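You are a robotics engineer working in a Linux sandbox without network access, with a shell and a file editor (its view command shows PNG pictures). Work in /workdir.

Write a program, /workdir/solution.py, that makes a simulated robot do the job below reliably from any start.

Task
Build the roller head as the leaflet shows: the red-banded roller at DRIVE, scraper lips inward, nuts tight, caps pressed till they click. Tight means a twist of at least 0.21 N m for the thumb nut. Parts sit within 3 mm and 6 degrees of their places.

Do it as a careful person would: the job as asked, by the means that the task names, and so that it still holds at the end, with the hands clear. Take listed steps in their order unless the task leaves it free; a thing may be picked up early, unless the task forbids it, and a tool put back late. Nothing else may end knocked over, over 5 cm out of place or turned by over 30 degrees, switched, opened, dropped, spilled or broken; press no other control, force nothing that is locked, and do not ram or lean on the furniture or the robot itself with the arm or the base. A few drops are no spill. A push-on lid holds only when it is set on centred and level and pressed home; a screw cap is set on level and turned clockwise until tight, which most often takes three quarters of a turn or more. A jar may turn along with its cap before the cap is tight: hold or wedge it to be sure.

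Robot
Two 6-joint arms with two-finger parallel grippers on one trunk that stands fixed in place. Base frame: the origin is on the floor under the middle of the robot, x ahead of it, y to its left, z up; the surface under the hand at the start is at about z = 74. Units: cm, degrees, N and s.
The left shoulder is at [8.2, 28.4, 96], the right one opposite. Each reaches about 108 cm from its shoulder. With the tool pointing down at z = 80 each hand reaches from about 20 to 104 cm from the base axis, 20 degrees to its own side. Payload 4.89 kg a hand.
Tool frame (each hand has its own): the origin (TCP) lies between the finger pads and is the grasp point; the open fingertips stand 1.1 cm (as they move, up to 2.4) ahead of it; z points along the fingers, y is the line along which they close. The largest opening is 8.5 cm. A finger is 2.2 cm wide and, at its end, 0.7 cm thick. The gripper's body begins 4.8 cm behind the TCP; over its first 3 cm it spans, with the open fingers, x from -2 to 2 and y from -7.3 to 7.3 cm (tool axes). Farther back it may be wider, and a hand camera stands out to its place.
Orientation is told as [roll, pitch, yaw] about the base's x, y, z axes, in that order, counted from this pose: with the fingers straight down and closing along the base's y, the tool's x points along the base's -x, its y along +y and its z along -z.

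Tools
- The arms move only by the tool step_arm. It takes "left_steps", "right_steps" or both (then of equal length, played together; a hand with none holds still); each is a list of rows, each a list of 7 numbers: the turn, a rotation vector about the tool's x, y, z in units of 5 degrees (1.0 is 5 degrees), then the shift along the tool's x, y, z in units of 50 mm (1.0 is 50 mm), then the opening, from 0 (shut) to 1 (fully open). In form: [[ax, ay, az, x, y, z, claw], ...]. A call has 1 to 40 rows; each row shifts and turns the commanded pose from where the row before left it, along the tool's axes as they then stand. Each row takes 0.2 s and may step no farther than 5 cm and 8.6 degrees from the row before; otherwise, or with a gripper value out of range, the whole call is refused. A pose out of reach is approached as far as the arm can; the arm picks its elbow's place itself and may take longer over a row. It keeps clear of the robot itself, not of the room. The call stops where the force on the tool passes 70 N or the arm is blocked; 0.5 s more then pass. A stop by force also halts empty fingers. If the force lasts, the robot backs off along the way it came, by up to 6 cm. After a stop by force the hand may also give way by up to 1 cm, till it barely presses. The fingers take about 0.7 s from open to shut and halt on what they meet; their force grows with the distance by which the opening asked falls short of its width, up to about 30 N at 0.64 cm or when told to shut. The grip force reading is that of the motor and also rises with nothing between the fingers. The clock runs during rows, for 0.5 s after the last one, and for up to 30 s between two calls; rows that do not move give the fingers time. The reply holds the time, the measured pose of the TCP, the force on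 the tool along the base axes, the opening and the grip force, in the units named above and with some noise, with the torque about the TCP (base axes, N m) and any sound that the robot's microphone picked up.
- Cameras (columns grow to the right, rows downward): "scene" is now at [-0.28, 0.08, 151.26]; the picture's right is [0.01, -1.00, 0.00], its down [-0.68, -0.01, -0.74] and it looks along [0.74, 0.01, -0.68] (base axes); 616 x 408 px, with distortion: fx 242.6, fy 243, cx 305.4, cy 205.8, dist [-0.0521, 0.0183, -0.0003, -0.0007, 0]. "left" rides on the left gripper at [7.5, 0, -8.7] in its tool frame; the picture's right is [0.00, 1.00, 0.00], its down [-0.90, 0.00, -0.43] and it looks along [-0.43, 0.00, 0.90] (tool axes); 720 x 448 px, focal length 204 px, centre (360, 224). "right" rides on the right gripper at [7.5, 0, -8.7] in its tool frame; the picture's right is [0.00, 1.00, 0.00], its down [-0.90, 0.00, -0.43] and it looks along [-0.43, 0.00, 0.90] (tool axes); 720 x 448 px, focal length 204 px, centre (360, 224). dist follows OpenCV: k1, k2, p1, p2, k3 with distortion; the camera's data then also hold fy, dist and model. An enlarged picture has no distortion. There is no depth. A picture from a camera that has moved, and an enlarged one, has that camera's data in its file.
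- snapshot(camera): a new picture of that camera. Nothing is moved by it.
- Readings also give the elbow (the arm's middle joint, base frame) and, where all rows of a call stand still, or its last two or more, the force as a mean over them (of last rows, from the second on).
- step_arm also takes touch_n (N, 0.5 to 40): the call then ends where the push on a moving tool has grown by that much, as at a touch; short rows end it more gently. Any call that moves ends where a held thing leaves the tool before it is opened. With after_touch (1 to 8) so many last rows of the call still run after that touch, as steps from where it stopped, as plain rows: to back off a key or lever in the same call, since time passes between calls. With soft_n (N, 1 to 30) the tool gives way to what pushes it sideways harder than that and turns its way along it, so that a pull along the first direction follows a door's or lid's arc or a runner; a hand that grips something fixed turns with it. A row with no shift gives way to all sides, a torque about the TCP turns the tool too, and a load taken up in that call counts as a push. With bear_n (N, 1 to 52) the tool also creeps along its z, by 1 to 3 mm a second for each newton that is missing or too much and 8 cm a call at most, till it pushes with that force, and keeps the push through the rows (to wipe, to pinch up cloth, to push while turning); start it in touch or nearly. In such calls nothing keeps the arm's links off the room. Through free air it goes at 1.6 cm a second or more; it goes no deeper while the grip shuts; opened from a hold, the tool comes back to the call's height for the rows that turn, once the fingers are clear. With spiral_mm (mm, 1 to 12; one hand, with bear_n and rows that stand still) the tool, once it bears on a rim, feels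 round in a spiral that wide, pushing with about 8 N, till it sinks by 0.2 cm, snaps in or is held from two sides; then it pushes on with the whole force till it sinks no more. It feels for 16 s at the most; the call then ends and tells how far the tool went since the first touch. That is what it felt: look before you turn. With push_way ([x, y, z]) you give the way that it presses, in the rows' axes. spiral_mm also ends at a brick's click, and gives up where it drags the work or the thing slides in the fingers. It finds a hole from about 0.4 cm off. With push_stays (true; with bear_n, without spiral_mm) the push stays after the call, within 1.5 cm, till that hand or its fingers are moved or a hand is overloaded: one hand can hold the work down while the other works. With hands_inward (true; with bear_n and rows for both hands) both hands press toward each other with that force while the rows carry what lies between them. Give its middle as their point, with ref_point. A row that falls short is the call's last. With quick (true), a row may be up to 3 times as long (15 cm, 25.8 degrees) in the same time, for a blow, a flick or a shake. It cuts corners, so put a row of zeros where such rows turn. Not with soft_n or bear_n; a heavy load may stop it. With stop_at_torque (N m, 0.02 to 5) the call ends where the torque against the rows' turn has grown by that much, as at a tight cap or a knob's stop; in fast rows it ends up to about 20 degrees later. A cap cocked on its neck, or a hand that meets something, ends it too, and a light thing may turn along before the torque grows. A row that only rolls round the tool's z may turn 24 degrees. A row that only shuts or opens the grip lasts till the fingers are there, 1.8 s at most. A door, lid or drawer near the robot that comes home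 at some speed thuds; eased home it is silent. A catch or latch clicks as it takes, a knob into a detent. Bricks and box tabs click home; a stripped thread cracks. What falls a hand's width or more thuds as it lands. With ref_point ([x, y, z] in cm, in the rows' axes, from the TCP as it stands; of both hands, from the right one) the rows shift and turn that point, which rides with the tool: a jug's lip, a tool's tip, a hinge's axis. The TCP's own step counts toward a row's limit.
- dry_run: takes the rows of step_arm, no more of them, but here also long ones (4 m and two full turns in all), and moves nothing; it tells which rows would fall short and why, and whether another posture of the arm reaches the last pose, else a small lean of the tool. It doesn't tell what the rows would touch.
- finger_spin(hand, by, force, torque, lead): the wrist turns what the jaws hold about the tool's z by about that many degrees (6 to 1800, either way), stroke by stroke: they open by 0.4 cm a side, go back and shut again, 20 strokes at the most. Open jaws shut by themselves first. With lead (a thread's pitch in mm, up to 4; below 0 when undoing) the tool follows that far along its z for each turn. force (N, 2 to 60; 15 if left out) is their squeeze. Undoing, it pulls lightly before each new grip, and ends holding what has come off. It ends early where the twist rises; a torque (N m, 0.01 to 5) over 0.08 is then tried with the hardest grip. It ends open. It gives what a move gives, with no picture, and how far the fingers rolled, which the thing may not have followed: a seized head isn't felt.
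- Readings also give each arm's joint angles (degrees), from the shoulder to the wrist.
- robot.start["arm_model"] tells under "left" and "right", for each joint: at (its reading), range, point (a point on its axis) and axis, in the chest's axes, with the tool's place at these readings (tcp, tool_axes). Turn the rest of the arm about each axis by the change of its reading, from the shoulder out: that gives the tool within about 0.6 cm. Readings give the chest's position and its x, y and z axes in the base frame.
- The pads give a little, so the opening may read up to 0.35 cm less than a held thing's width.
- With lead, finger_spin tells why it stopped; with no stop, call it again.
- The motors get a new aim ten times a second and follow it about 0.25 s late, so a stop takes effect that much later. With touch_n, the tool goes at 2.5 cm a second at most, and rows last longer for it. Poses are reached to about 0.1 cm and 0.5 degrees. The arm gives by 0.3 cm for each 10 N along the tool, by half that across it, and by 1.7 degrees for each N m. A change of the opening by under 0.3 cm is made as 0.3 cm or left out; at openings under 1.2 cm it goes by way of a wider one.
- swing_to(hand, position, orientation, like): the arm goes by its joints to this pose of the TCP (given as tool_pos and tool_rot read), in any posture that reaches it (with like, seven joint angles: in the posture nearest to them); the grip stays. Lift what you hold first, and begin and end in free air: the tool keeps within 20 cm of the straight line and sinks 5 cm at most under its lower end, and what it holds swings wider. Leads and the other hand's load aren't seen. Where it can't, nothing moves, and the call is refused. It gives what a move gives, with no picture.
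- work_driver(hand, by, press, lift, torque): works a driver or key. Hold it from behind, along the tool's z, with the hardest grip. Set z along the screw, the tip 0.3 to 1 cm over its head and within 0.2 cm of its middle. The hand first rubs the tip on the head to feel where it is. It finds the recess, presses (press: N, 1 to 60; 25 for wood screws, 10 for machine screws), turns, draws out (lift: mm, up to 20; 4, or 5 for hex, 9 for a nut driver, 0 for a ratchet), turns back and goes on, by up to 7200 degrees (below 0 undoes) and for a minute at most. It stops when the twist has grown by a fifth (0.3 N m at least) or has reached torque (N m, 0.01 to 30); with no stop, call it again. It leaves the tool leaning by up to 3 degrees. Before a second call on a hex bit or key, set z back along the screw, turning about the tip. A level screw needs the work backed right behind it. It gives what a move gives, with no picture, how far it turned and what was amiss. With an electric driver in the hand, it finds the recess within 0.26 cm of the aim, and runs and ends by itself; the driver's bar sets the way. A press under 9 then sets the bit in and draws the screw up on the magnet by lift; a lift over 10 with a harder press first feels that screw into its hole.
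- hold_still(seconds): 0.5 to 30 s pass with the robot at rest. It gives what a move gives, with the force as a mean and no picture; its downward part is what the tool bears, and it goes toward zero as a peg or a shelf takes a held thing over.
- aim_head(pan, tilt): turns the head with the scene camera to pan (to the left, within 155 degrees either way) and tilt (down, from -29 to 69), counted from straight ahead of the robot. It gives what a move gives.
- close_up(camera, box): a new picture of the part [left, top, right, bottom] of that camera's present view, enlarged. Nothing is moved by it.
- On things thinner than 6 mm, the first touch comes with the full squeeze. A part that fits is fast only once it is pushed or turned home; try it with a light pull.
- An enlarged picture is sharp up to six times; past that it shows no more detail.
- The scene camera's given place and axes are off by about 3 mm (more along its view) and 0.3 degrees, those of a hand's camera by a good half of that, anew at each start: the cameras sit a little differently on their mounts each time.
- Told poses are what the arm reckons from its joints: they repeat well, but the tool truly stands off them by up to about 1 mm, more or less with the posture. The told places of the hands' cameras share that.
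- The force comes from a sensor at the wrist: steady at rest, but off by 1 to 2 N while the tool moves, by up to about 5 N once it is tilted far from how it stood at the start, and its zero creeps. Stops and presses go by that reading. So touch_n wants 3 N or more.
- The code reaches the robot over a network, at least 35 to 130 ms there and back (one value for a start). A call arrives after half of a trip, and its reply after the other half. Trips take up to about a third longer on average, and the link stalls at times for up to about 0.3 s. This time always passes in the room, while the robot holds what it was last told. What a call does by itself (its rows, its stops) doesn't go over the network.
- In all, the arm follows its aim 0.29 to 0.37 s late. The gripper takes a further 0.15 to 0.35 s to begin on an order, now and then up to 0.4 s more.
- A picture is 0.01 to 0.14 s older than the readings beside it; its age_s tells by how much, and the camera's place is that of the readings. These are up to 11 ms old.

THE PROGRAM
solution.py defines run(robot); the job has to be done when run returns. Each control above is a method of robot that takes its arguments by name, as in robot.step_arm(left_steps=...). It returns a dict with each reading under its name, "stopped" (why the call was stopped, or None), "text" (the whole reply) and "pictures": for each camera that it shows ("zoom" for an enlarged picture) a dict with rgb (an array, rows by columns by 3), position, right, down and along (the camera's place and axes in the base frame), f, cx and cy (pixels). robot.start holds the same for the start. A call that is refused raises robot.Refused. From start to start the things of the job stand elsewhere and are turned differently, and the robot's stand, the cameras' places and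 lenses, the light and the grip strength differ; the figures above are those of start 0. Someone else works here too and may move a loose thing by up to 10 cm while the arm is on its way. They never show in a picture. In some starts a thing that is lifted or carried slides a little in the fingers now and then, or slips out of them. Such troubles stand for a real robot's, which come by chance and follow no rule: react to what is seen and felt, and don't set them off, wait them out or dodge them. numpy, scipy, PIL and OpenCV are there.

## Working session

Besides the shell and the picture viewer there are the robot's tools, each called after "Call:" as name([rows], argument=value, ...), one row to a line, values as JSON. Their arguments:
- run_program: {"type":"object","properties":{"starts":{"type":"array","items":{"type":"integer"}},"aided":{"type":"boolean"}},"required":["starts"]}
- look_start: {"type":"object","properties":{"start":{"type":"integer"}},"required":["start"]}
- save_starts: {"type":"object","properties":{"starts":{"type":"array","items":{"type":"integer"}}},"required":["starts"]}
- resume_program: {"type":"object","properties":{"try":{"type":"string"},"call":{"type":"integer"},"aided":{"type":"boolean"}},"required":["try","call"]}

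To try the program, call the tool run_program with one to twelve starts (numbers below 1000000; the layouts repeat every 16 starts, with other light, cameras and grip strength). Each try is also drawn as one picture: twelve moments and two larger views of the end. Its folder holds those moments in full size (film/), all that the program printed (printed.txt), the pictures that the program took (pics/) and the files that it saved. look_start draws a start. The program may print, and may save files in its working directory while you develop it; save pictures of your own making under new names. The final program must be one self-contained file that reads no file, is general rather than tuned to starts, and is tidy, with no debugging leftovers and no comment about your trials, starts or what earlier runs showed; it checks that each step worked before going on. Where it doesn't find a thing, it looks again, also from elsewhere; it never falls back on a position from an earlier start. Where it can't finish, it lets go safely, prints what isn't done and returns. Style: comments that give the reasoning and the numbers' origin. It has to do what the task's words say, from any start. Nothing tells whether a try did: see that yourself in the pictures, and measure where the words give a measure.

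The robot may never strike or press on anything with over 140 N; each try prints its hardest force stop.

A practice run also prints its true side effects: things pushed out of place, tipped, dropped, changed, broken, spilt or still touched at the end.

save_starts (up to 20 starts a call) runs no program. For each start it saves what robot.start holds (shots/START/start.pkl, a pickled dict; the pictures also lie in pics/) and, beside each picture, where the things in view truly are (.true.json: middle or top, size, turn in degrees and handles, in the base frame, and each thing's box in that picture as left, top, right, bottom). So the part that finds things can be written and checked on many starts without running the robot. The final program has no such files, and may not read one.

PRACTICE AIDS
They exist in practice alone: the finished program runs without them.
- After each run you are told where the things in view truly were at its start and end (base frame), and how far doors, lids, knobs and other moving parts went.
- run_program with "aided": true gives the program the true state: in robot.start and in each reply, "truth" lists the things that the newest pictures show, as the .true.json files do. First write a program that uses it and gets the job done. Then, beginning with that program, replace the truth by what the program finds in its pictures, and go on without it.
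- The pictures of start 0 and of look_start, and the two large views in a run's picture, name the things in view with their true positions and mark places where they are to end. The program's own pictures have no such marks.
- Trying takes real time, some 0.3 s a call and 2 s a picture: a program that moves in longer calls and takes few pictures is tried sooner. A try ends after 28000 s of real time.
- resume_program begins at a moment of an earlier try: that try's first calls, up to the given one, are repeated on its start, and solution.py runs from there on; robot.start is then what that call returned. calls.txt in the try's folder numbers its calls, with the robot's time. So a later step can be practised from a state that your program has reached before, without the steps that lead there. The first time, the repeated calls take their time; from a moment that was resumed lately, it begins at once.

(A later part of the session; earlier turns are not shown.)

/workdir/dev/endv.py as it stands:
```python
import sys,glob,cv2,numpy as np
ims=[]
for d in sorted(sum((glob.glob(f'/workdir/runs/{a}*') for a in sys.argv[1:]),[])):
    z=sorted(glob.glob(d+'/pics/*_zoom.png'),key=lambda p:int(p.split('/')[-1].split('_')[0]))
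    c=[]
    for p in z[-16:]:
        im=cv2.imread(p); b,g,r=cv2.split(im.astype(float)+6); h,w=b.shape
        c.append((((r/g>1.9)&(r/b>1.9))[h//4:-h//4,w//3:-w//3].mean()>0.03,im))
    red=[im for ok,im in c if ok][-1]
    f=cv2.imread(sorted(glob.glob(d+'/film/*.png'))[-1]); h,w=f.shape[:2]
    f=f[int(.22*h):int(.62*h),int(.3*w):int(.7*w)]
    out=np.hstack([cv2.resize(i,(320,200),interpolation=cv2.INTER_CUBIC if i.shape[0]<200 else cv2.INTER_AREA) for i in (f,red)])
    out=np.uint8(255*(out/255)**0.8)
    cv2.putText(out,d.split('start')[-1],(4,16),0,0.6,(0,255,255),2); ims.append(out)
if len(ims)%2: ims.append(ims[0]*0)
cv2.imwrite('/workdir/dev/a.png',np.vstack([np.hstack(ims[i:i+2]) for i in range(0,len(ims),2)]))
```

View /workdir/dev/a.png

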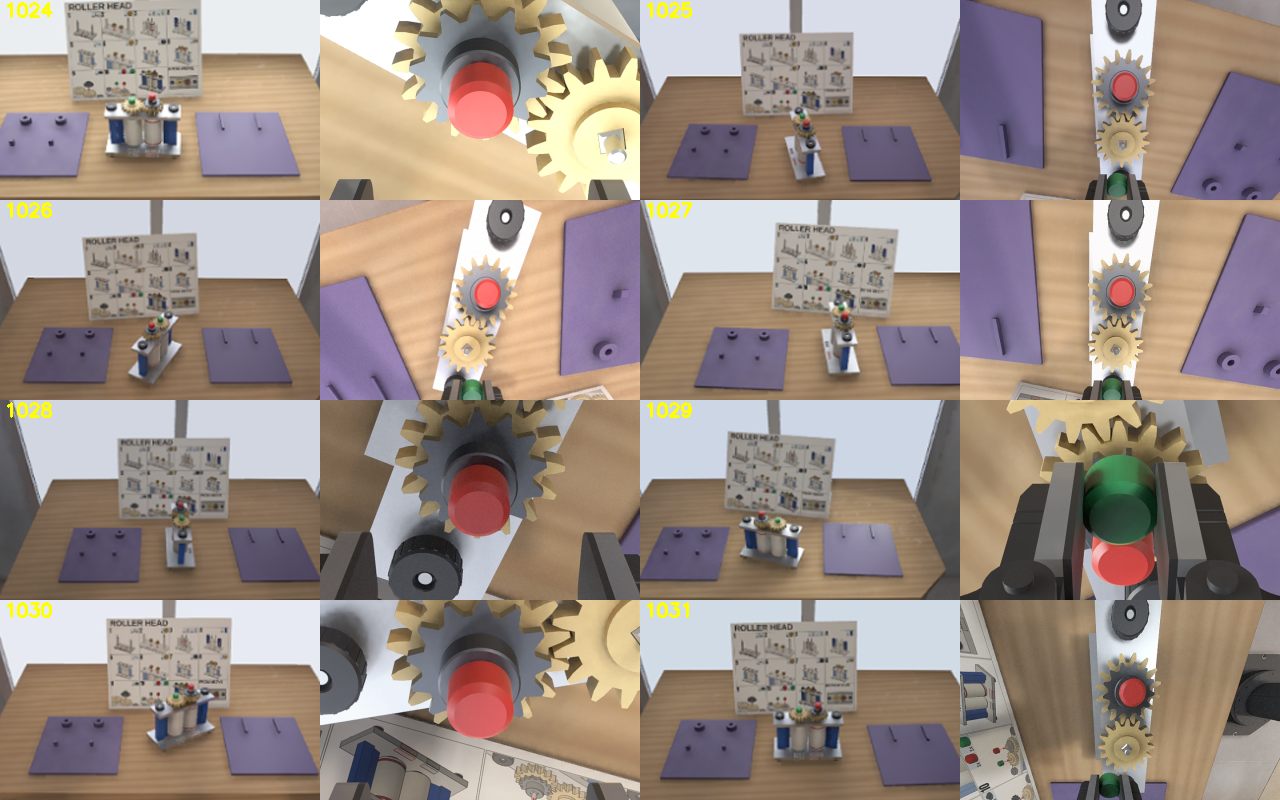

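Call:
run_program(starts=[1032,1033,1034,1035,1036,1037,1038,1039])

```text
start 1032: the program ran to its end; ended at 1563 s after 899 calls; force stops 0; side effects: none; picture: runs/040_start1032/film.png
truly, at the start (base frame, cm): roller head frame middle [86.7, -5.5, 81.3], turned -90.0 degrees; bronze bush middle [71.6, -1.4, 74.9], turned -138.0 degrees; bronze bush middle [96.1, 20.3, 75.7], turned -59.0 degrees; bronze bush middle [73.3, -8.5, 74.9], turned -24.0 degrees; bronze bush middle [94.2, 33.7, 75.7], turned -42.0 degrees; idle roller middle [103.5, 24.7, 81.5], turned -87.0 degrees; roller scraper middle [85.2, 34.6, 79.6], turned -58.0 degrees; nylon gear middle [70.6, -16.1, 74.7], turned 107.0 degrees; drive roller middle [95.4, 11.0, 82.2], turned -41.0 degrees; roller scraper middle [86.7, 21.3, 79.6], turned -79.0 degrees; nylon gear middle [84.2, -34.3, 75.5], turned 36.0 degrees; bearing plate middle [95.2, -37.5, 76.3], turned -86.0 degrees; chain sprocket middle [97.1, -8.2, 74.7], turned -128.0 degrees; thumb nut middle [78.8, -19.9, 74.8], turned -129.0 degrees; green shaft cap middle [80.8, -43.3, 75.5], turned 173.0 degrees; thumb nut middle [69.1, -34.5, 74.8], turned -6.0 degrees
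truly, at the end (base frame, cm): roller head frame middle [86.7, -5.5, 81.3], turned -90.0 degrees; bronze bush middle [86.7, -2.9, 76.1], turned 78.0 degrees; bronze bush middle [86.7, -8.1, 76.1], turned -9.0 degrees; bronze bush middle [86.7, -8.1, 87.1], turned -104.0 degrees; idle roller middle [86.7, -2.9, 82.9], turned -89.0 degrees; roller scraper middle [86.7, -12.6, 81.0], turned 90.0 degrees; nylon gear middle [86.7, -2.9, 88.7], turned -179.0 degrees; drive roller middle [86.7, -8.1, 83.6], turned -60.0 degrees; roller scraper middle [86.7, 1.6, 81.0], turned -90.0 degrees; nylon gear middle [86.7, -8.1, 88.7], turned 121.0 degrees; bearing plate middle [86.7, -5.5, 86.7], turned 89.0 degrees; chain sprocket middle [86.7, -8.1, 90.1], turned -150.0 degrees; thumb nut middle [86.7, -13.5, 88.0], turned -143.0 degrees; green shaft cap middle [86.7, -2.9, 90.2], turned -157.0 degrees; thumb nut middle [86.7, 2.5, 88.0], turned 7.0 degrees; red shaft cap middle [86.7, -8.1, 91.6], turned 43.0 degrees
The roller head is built.

start 1033: the program ran to its end; ended at 1513 s after 794 calls; force stops 0; side effects: none; picture: runs/040_start1033/film.png
truly, at the start (base frame, cm): roller head frame middle [86.3, -1.2, 81.3], turned 84.0 degrees; bronze bush middle [71.2, 9.3, 74.9], turned 57.0 degrees; bronze bush middle [68.4, 45.3, 74.9], turned -35.0 degrees; bronze bush middle [75.0, -0.8, 74.9], turned -71.0 degrees; bronze bush middle [66.9, -7.0, 74.9], turned 80.0 degrees; idle roller middle [94.8, 32.9, 81.5], turned -175.0 degrees; roller scraper middle [76.8, 38.7, 79.6], turned 18.0 degrees; nylon gear middle [75.3, -50.1, 74.7], turned -82.0 degrees; drive roller middle [98.2, 25.7, 82.2], turned 107.0 degrees; roller scraper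 middle [83.4, 29.0, 79.6], turned -50.0 degrees; nylon gear middle [76.6, -33.7, 75.5], turned -87.0 degrees; bearing plate middle [88.7, -29.5, 76.3], turned -90.0 degrees; chain sprocket middle [101.5, -29.0, 74.7], turned -7.0 degrees; thumb nut middle [74.1, -16.8, 75.6], turned 146.0 degrees; green shaft cap middle [64.1, -31.2, 74.7], turned 95.0 degrees; thumb nut middle [65.1, -21.8, 74.8], turned -127.0 degrees
truly, at the end (base frame, cm): roller head frame middle [86.3, -1.2, 81.3], turned 84.0 degrees; bronze bush middle [85.9, -3.8, 87.1], turned 50.0 degrees; bronze bush middle [86.5, 1.4, 87.1], turned -70.0 degrees; bronze bush middle [86.5, 1.4, 76.1], turned 89.0 degrees; idle roller middle [85.9, -3.8, 82.9], turned 143.0 degrees; roller scraper middle [85.5, -8.2, 81.0], turned 84.0 degrees; nylon gear middle [86.5, 1.4, 88.7], turned -11.0 degrees; drive roller middle [86.5, 1.4, 83.6], turned 80.0 degrees; roller scraper middle [87.0, 5.9, 81.0], turned -96.0 degrees; nylon gear middle [85.9, -3.8, 88.7], turned -37.0 degrees; bearing plate middle [86.2, -1.2, 86.7], turned 84.0 degrees; chain sprocket middle [86.5, 1.4, 90.1], turned -9.0 degrees; thumb nut middle [85.4, -9.1, 88.0], turned -142.0 degrees; green shaft cap middle [85.9, -3.8, 90.2], turned 107.0 degrees; thumb nut middle [87.1, 6.8, 88.0], turned -161.0 degrees; red shaft cap middle [86.4, 1.4, 91.7], turned -174.0 degrees
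Setback: the bush is no longer where it was.
The roller head is built.

start 1034: the program ran to its end; ended at 1688 s after 963 calls; force stops 0; side effects: none; picture: runs/040_start1034/film.png
truly, at the start (base frame, cm): roller head frame middle [84.5, -4.6, 81.3], turned 46.0 degrees; bronze bush middle [69.2, 10.5, 74.9], turned -178.0 degrees; bronze bush middle [64.3, 26.9, 74.9], turned 38.0 degrees; bronze bush middle [65.7, 15.4, 74.9], turned 12.0 degrees; bronze bush middle [97.4, 9.1, 74.9], turned 82.0 degrees; idle roller middle [94.0, 38.9, 82.3], turned -56.0 degrees; roller scraper middle [87.6, 40.1, 79.6], turned -75.0 degrees; nylon gear middle [67.7, 0.1, 74.7], turned -178.0 degrees; drive roller middle [94.0, 22.3, 83.0], turned -24.0 degrees; roller scraper middle [78.0, 30.3, 79.6], turned -88.0 degrees; nylon gear middle [82.0, -30.8, 75.5], turned -89.0 degrees; bearing plate middle [92.0, -30.2, 76.3], turned -89.0 degrees; chain sprocket middle [76.2, -50.7, 74.7], turned 55.0 degrees; thumb nut middle [67.3, -6.4, 74.8], turned -50.0 degrees; green shaft cap middle [65.7, -34.2, 74.7], turned -161.0 degrees; thumb nut middle [73.2, -26.2, 75.6], turned -14.0 degrees
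truly, at the end (base frame, cm): roller head frame middle [84.5, -4.6, 81.3], turned 46.0 degrees; bronze bush middle [82.7, -6.5, 76.1], turned 168.0 degrees; bronze bush middle [86.3, -2.7, 87.1], turned 23.0 degrees; bronze bush middle [82.7, -6.4, 87.1], turned -3.0 degrees; bronze bush middle [86.3, -2.7, 76.1], turned 83.0 degrees; idle roller middle [82.7, -6.4, 82.9], turned -89.0 degrees; roller scraper middle [89.4, 0.5, 81.0], turned -134.0 degrees; nylon gear middle [82.7, -6.4, 88.7], turned -179.0 degrees; drive roller middle [86.3, -2.7, 83.6], turned -55.0 degrees; roller scraper middle [79.5, -9.8, 81.0], turned 46.0 degrees; nylon gear middle [86.3, -2.7, 88.7], turned -56.0 degrees; bearing plate middle [84.5, -4.6, 86.7], turned -134.0 degrees; chain sprocket middle [86.3, -2.7, 90.1], turned 125.0 degrees; thumb nut middle [78.9, -10.3, 88.0], turned -103.0 degrees; green shaft cap middle [82.7, -6.4, 90.2], turned -123.0 degrees; thumb nut middle [90.1, 1.1, 88.0], turned 0.0 degrees
Setback: the green cap is no longer where it was.
The roller head is built.

start 1035: the program ran to its end; ended at 1477 s after 924 calls; force stops 0; side effects: none; picture: runs/040_start1035/film.png
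truly, at the start (base frame, cm): roller head frame middle [84.3, 1.1, 81.3], turned -8.0 degrees; bronze bush middle [73.6, 43.2, 75.7], turned 38.0 degrees; bronze bush middle [88.7, 13.3, 74.9], turned -110.0 degrees; bronze bush middle [88.7, 33.0, 75.7], turned -130.0 degrees; bronze bush middle [98.8, 29.8, 74.9], turned 118.0 degrees; idle roller middle [98.9, 39.0, 81.5], turned 43.0 degrees; roller scraper middle [80.7, 43.7, 79.6], turned -134.0 degrees; nylon gear middle [76.1, -40.0, 75.1], turned 82.0 degrees; drive roller middle [83.7, 15.4, 76.7], turned 134.0 degrees; roller scraper middle [79.2, 28.6, 79.6], turned -90.0 degrees; nylon gear middle [79.8, -28.8, 75.5], turned 60.0 degrees; bearing plate middle [88.7, -24.5, 76.3], turned -90.0 degrees; chain sprocket middle [68.6, -4.9, 74.7], turned 147.0 degrees; thumb nut middle [80.4, -10.1, 74.8], turned -121.0 degrees; green shaft cap middle [68.2, -25.6, 75.5], turned -124.0 degrees; thumb nut middle [63.0, -13.3, 74.8], turned -92.0 degrees
truly, at the end (base frame, cm): roller head frame middle [84.3, 1.1, 81.3], turned -8.0 degrees; bronze bush middle [86.9, 0.8, 87.1], turned 0.0 degrees; bronze bush middle [86.9, 0.8, 76.1], turned 131.0 degrees; bronze bush middle [81.7, 1.5, 87.1], turned 96.0 degrees; idle roller middle [81.7, 1.5, 82.9], turned 23.0 degrees; roller scraper middle [91.3, 0.2, 81.0], turned 170.0 degrees; nylon gear middle [86.9, 0.8, 88.7], turned -161.0 degrees; drive roller middle [86.9, 0.8, 83.6], turned -70.0 degrees; roller scraper middle [77.2, 2.1, 81.0], turned -8.0 degrees; nylon gear middle [81.7, 1.5, 88.7], turned 113.0 degrees; bearing plate middle [84.3, 1.1, 86.7], turned 172.0 degrees; chain sprocket middle [86.9, 0.8, 90.1], turned 110.0 degrees;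 thumb nut middle [76.3, 2.2, 88.0], turned 142.0 degrees; green shaft cap middle [81.7, 1.5, 90.2], turned -101.0 degrees; thumb nut middle [92.2, 0.1, 88.0], turned -81.0 degrees; red shaft cap middle [86.9, 0.8, 91.6], turned -15.0 degrees
The roller head is built.

start 1036: the program ran to its end; ended at 1477 s after 812 calls; force stops 0; side effects: none; picture: runs/040_start1036/film.png
truly, at the start (base frame, cm): roller head frame middle [84.5, 7.9, 81.3], turned -158.0 degrees; bronze bush middle [72.7, 21.0, 74.9], turned -154.0 degrees; bronze bush middle [96.2, 56.1, 74.9], turned -113.0 degrees; bronze bush middle [69.7, 28.8, 74.9], turned 69.0 degrees; bronze bush middle [78.6, 57.8, 74.9], turned 67.0 degrees; idle roller middle [101.5, 43.8, 81.5], turned 81.0 degrees; roller scraper middle [90.3, 56.4, 75.9], turned -13.0 degrees; nylon gear middle [101.4, -22.7, 75.1], turned -96.0 degrees; drive roller middle [94.8, 28.6, 83.0], turned -26.0 degrees; roller scraper middle [87.7, 39.8, 79.6], turned -4.0 degrees; nylon gear middle [81.4, -22.8, 75.5], turned 115.0 degrees; bearing plate middle [93.7, -19.5, 76.3], turned -90.0 degrees; chain sprocket middle [83.7, -12.5, 75.5], turned 34.0 degrees; thumb nut middle [69.7, -1.1, 74.8], turned 49.0 degrees; green shaft cap middle [70.4, -24.4, 74.7], turned -46.0 degrees; thumb nut middle [71.4, -19.8, 75.1], turned 161.0 degrees
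truly, at the end (base frame, cm): roller head frame middle [84.5, 7.9, 81.3], turned -158.0 degrees; bronze bush middle [82.0, 6.9, 76.1], turned -162.0 degrees; bronze bush middle [86.9, 8.9, 87.1], turned -136.0 degrees; bronze bush middle [86.9, 8.9, 76.1], turned 46.0 degrees; bronze bush middle [82.0, 6.9, 87.1], turned 29.0 degrees; idle roller middle [86.9, 8.9, 82.9], turned 96.0 degrees; roller scraper middle [91.1, 10.5, 81.0], turned -158.0 degrees; nylon gear middle [86.9, 8.9, 88.7], turned -84.0 degrees; drive roller middle [82.0, 6.9, 83.6], turned -38.0 degrees; roller scraper middle [77.8, 5.2, 81.0], turned 22.0 degrees; nylon gear middle [82.0, 6.9, 88.7], turned 141.0 degrees; bearing plate middle [84.4, 7.9, 86.7], turned -158.0 degrees; chain sprocket middle [82.0, 6.9, 90.1], turned 52.0 degrees; thumb nut middle [77.1, 4.8, 88.0], turned -28.0 degrees; green shaft cap middle [86.9, 8.9, 90.2], turned -26.0 degrees; thumb nut middle [91.9, 10.9, 88.0], turned -32.0 degrees
The roller head is built.

start 1037: the program ran to its end; ended at 1702 s after 986 calls; force stops 0; side effects: none; picture: runs/040_start1037/film.png
truly, at the start (base frame, cm): roller head frame middle [86.9, 9.6, 81.3], turned 12.0 degrees; bronze bush middle [95.4, 51.0, 75.7], turned 38.0 degrees; bronze bush middle [80.7, 20.3, 74.9], turned -9.0 degrees; bronze bush middle [84.7, 51.0, 75.7], turned 7.0 degrees; bronze bush middle [105.1, 11.4, 74.9], turned -174.0 degrees; idle roller middle [94.7, 30.4, 77.3], turned 17.0 degrees; roller scraper middle [76.6, 42.7, 79.6], turned 178.0 degrees; nylon gear middle [80.0, -12.5, 75.3], turned 30.0 degrees; drive roller middle [79.8, 28.1, 77.3], turned 106.0 degrees; roller scraper middle [85.6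, 38.6, 79.6], turned 24.0 degrees; nylon gear middle [94.1, -23.1, 75.5], turned 76.0 degrees; bearing plate middle [102.0, -22.3, 76.3], turned -91.0 degrees; chain sprocket middle [76.1, -24.3, 74.7], turned -83.0 degrees; thumb nut middle [76.6, -2.4, 74.8], turned -108.0 degrees; green shaft cap middle [85.6, -25.8, 75.5], turned 166.0 degrees; thumb nut middle [82.0, -19.7, 75.6], turned 19.0 degrees
truly, at the end (base frame, cm): roller head frame middle [86.9, 9.6, 81.3], turned 12.0 degrees; bronze bush middle [84.4, 9.1, 87.1], turned 4.0 degrees; bronze bush middle [84.4, 9.1, 76.1], turned -12.0 degrees; bronze bush middle [89.5, 10.2, 76.1], turned -42.0 degrees; idle roller middle [84.4, 9.1, 82.9], turned 147.0 degrees; roller scraper middle [93.9, 11.0, 81.0], turned -168.0 degrees; nylon gear middle [84.4, 9.1, 88.7], turned 147.0 degrees; drive roller middle [89.5, 10.2, 83.6], turned 21.0 degrees; roller scraper middle [79.9, 8.2, 81.0], turned 12.0 degrees; nylon gear middle [89.5, 10.1, 88.7], turned 113.0 degrees; bearing plate middle [86.9, 9.6, 86.7], turned -168.0 degrees; chain sprocket middle [89.5, 10.1, 90.1], turned -68.0 degrees; thumb nut middle [79.1, 8.0, 88.0], turned -119.0 degrees; green shaft cap middle [84.4, 9.1, 90.2], turned -168.0 degrees; thumb nut middle [94.7, 11.3, 88.0], turned 36.0 degrees; red shaft cap middle [89.5, 10.2, 91.6], turned 49.0 degrees
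The roller head is built.

start 1038: the program ran to its end; ended at 1581 s after 892 calls; force stops 0; side effects: none; picture: runs/040_start1038/film.png
truly, at the start (base frame, cm): roller head frame middle [81.6, -0.6, 81.3], turned -178.0 degrees; bronze bush middle [90.7, 37.3, 74.9], turned -160.0 degrees; bronze bush middle [81.6, 37.8, 74.9], turned -76.0 degrees; bronze bush middle [77.2, -13.5, 74.9], turned -155.0 degrees; bronze bush middle [96.2, -9.6, 74.9], turned 62.0 degrees; idle roller middle [102.6, 28.3, 81.5], turned -75.0 degrees; roller scraper middle [81.1, 30.3, 79.6], turned -103.0 degrees; nylon gear middle [79.0, -55.0, 74.7], turned -127.0 degrees; drive roller middle [89.3, 11.7, 83.0], turned 109.0 degrees; roller scraper middle [85.4, 18.9, 79.6], turned -81.0 degrees; nylon gear middle [83.7, -35.0, 75.5], turned -90.0 degrees; bearing plate middle [93.7, -34.5, 76.3], turned -90.0 degrees; chain sprocket middle [91.5, -17.2, 74.7], turned 159.0 degrees; thumb nut middle [68.7, -9.1, 74.8], turned -118.0 degrees; green shaft cap middle [70.9, -38.0, 74.9], turned 55.0 degrees; thumb nut middle [68.0, -33.8, 74.8], turned 66.0 degrees
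truly, at the end (base frame, cm): roller head frame middle [81.7, -0.6, 81.3], turned -178.0 degrees; bronze bush middle [84.3, -0.5, 87.1], turned 17.0 degrees; bronze bush middle [79.0, -0.7, 87.1], turned -89.0 degrees; bronze bush middle [79.0, -0.7, 76.1], turned -138.0 degrees; bronze bush middle [84.3, -0.5, 76.1], turned 79.0 degrees; idle roller middle [84.3, -0.5, 82.9], turned -73.0 degrees; roller scraper middle [88.8, -0.4, 81.0], turned -178.0 degrees; nylon gear middle [79.0, -0.7, 88.7], turned -91.0 degrees; drive roller middle [79.0, -0.7, 83.6], turned 90.0 degrees; roller scraper middle [74.5, -0.8, 81.0], turned 2.0 degrees; nylon gear middle [84.3, -0.5, 88.7], turned -73.0 degrees; bearing plate middle [81.6, -0.6, 86.7], turned -178.0 degrees; chain sprocket middle [79.0, -0.7, 90.1], turned -180.0 degrees; thumb nut middle [73.7, -0.9, 88.0], turned -127.0 degrees; green shaft cap middle [84.3, -0.5, 90.2], turned 89.0 degrees; thumb nut middle [89.7, -0.4, 88.0], turned 98.0 degrees
The roller head is built.

start 1039: the program ran to its end; ended at 1500 s after 810 calls; force stops 0; side effects: none; picture: runs/040_start1039/film.png
truly, at the start (base frame, cm): roller head frame middle [87.6, -2.0, 81.3], turned -93.0 degrees; bronze bush middle [75.5, 44.8, 74.9], turned 49.0 degrees; bronze bush middle [96.8, -5.4, 74.9], turned 136.0 degrees; bronze bush middle [97.5, 2.4, 74.9], turned 10.0 degrees; bronze bush middle [86.5, 46.3, 74.9], turned -92.0 degrees; idle roller middle [94.6, 47.8, 76.5], turned -179.0 degrees; roller scraper middle [79.8, 35.0, 79.6], turned -3.0 degrees; nylon gear middle [74.4, 4.8, 74.7], turned -116.0 degrees; drive roller middle [85.9, 16.1, 83.0], turned -156.0 degrees; roller scraper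 middle [79.7, 19.1, 79.6], turned -94.0 degrees; nylon gear middle [86.0, -39.5, 75.5], turned -84.0 degrees; bearing plate middle [95.9, -38.0, 76.3], turned -84.0 degrees; chain sprocket middle [70.5, -7.2, 74.7], turned 154.0 degrees; thumb nut middle [76.4, -19.2, 74.8], turned -32.0 degrees; green shaft cap middle [75.2, -40.3, 75.5], turned 76.0 degrees; thumb nut middle [68.7, -25.2, 74.8], turned 141.0 degrees
truly, at the end (base frame, cm): roller head frame middle [87.6, -2.0, 81.3], turned -93.0 degrees; bronze bush middle [87.5, -4.6, 87.1], turned -3.0 degrees; bronze bush middle [87.7, 0.6, 87.1], turned -139.0 degrees; idle roller middle [87.8, 0.6, 82.9], turned -63.0 degrees; roller scraper middle [87.3, -9.2, 81.0], turned 87.0 degrees; nylon gear middle [87.8, 0.6, 88.7], turned -153.0 degrees; drive roller middle [87.5, -4.6, 83.6], turned -177.0 degrees; roller scraper middle [88.0, 5.1, 81.0], turned -92.0 degrees; nylon gear middle [87.5, -4.6, 88.7], turned 2.0 degrees; bearing plate middle [87.6, -2.0, 86.7], turned 87.0 degrees; chain sprocket middle [87.5, -4.6, 90.1], turned -177.0 degrees; thumb nut middle [88.0, 5.9, 88.0], turned -27.0 degrees; green shaft cap middle [87.8, 0.6, 90.2], turned 117.0 degrees; thumb nut middle [87.2, -10.0, 88.0], turned 142.0 degrees; red shaft cap middle [87.5, -4.6, 91.6], turned -52.0 degrees
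Setback: the nut is no longer where it was.
The roller head is built.
```

```bash
cd /workdir && python dev/endv.py 040; cmp solution.py dev/final_v3.py && cmp solution.py runs/040_start1039/solution.py && echo same; cat runs/039_*/printed.txt runs/040_*/printed.txt | sort | uniq -c; grep -l slipped runs/039_*/printed.txt runs/040_*/printed.txt | wc -l; grep -n -i -E "trial|earlier run|practice|truth|# DEV|LOG\(" solution.py; grep -n "print(" solution.py
```

```text
same
      2 Setback: the bush is no longer where it was.
      2 Setback: the bush slipped out of the fingers.
      3 Setback: the fingers missed the bush.
      2 Setback: the gear slipped out of the fingers.
      1 Setback: the green cap is no longer where it was.
      1 Setback: the idle roller slipped out of the fingers.
      1 Setback: the nut is no longer where it was.
      1 Setback: the plate slipped out of the fingers.
      1 Setback: the sprocket slipped out of the fingers.
     16 The roller head is built.
4
1369:    red, green, blue = cv2.split(np.log(cv2.GaussianBlur(rgb.astype(np.float32), (0, 0), 1) + 6))
1553:        tones = np.log(sample(view.rgb, pixels) + 6.0) @ [1, -1, 0]
1760:            tones = [np.log(sample(view.rgb, view.project(points)) + 6.0) @ [1, -1, 0]
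2853:                print(f"Setback: {trouble}.")
2876:        print(f"Not done: {', '.join(undone)}." if undone else "The roller head is built.")
Traceback (most recent call last):
  File "/workdir/dev/endv.py", line 9, in <module>
    red=[im for ok,im in c if ok][-1]
        ~~~~~~~~~~~~~~~~~~~~~~~~~^^^^
IndexError: list index out of range
```

View /workdir/dev/a.png

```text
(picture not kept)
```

```bash
cd /workdir && cat dev/endv.py; python - <<'E'
s=open('dev/endv.py').read()
s=s.replace("red=[im for ok,im in c if ok][-1]","red=([im for ok,im in c if ok] or [print('no red close-up in',d) or c[0][1]])[-1]")
open('dev/endv.py','w').write(s)
E
rm -f dev/a.png; python dev/endv.py 040
```

```text
import sys,glob,cv2,numpy as np
ims=[]
for d in sorted(sum((glob.glob(f'/workdir/runs/{a}*') for a in sys.argv[1:]),[])):
    z=sorted(glob.glob(d+'/pics/*_zoom.png'),key=lambda p:int(p.split('/')[-1].split('_')[0]))
    c=[]
    for p in z[-16:]:
        im=cv2.imread(p); b,g,r=cv2.split(im.astype(float)+6); h,w=b.shape
        c.append((((r/g>1.9)&(r/b>1.9))[h//4:-h//4,w//3:-w//3].mean()>0.03,im))
    red=[im for ok,im in c if ok][-1]
    f=cv2.imread(sorted(glob.glob(d+'/film/*.png'))[-1]); h,w=f.shape[:2]
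    f=f[int(.22*h):int(.62*h),int(.3*w):int(.7*w)]
    out=np.hstack([cv2.resize(i,(320,200),interpolation=cv2.INTER_CUBIC if i.shape[0]<200 else cv2.INTER_AREA) for i in (f,red)])
    out=np.uint8(255*(out/255)**0.8)
    cv2.putText(out,d.split('start')[-1],(4,16),0,0.6,(0,255,255),2); ims.append(out)
if len(ims)%2: ims.append(ims[0]*0)
cv2.imwrite('/workdir/dev/a.png',np.vstack([np.hstack(ims[i:i+2]) for i in range(0,len(ims),2)]))
no red close-up in /workdir/runs/040_start1034
```

View /workdir/dev/a.png

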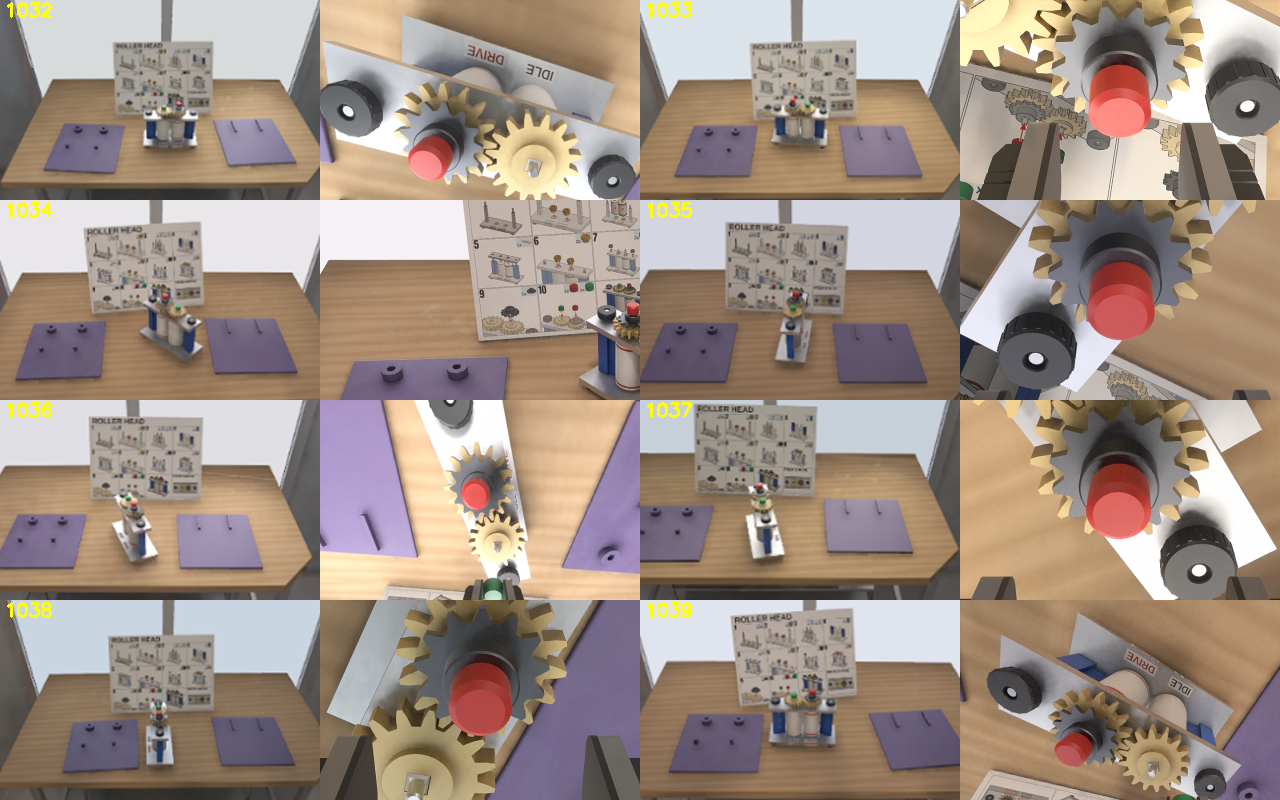

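```bash
cd /workdir && python - <<'E'
import glob,cv2,numpy as np
d='runs/040_start1034'
z=sorted(glob.glob(d+'/pics/*_zoom.png'),key=lambda p:int(p.split('/')[-1].split('_')[0]))
sel=z[-26:-18]+z[-4:]
ims=[]
for p in sel:
    im=cv2.resize(cv2.imread(p),(320,200)); cv2.putText(im,p.split('/')[-1][:4],(4,16),0,0.6,(0,255,255),2); ims.append(im)
cv2.imwrite('dev/a.png',np.vstack([np.hstack(ims[i:i+4]) for i in range(0,12,4)]))
E
```

```text
(no output)
```

View /workdir/dev/a.png

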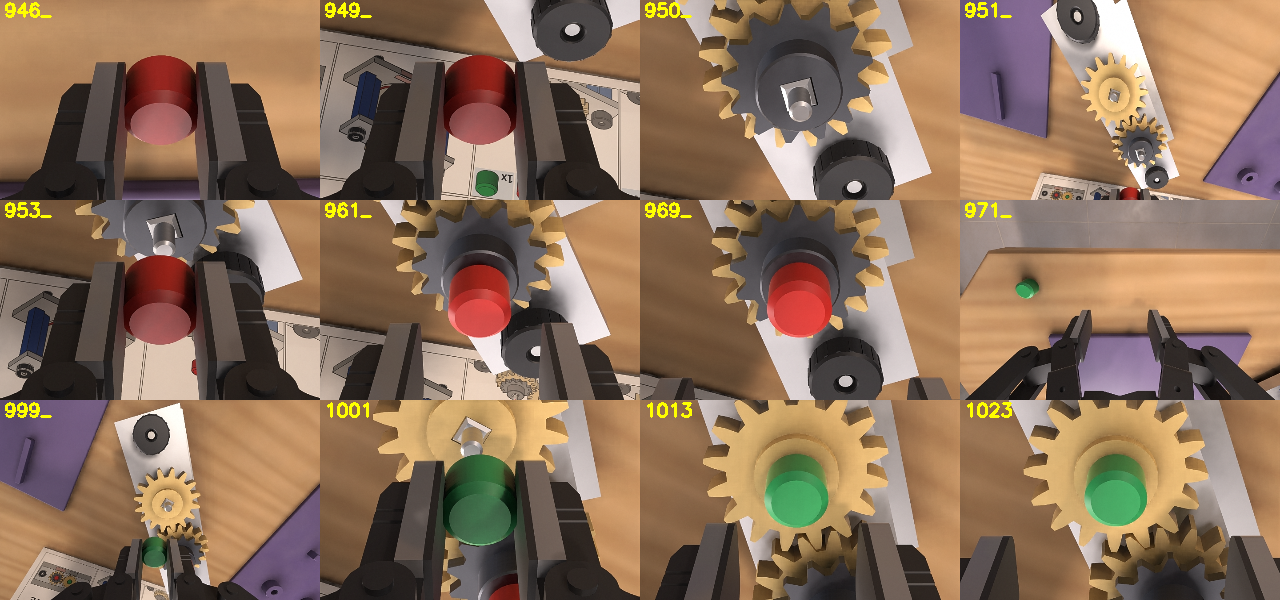

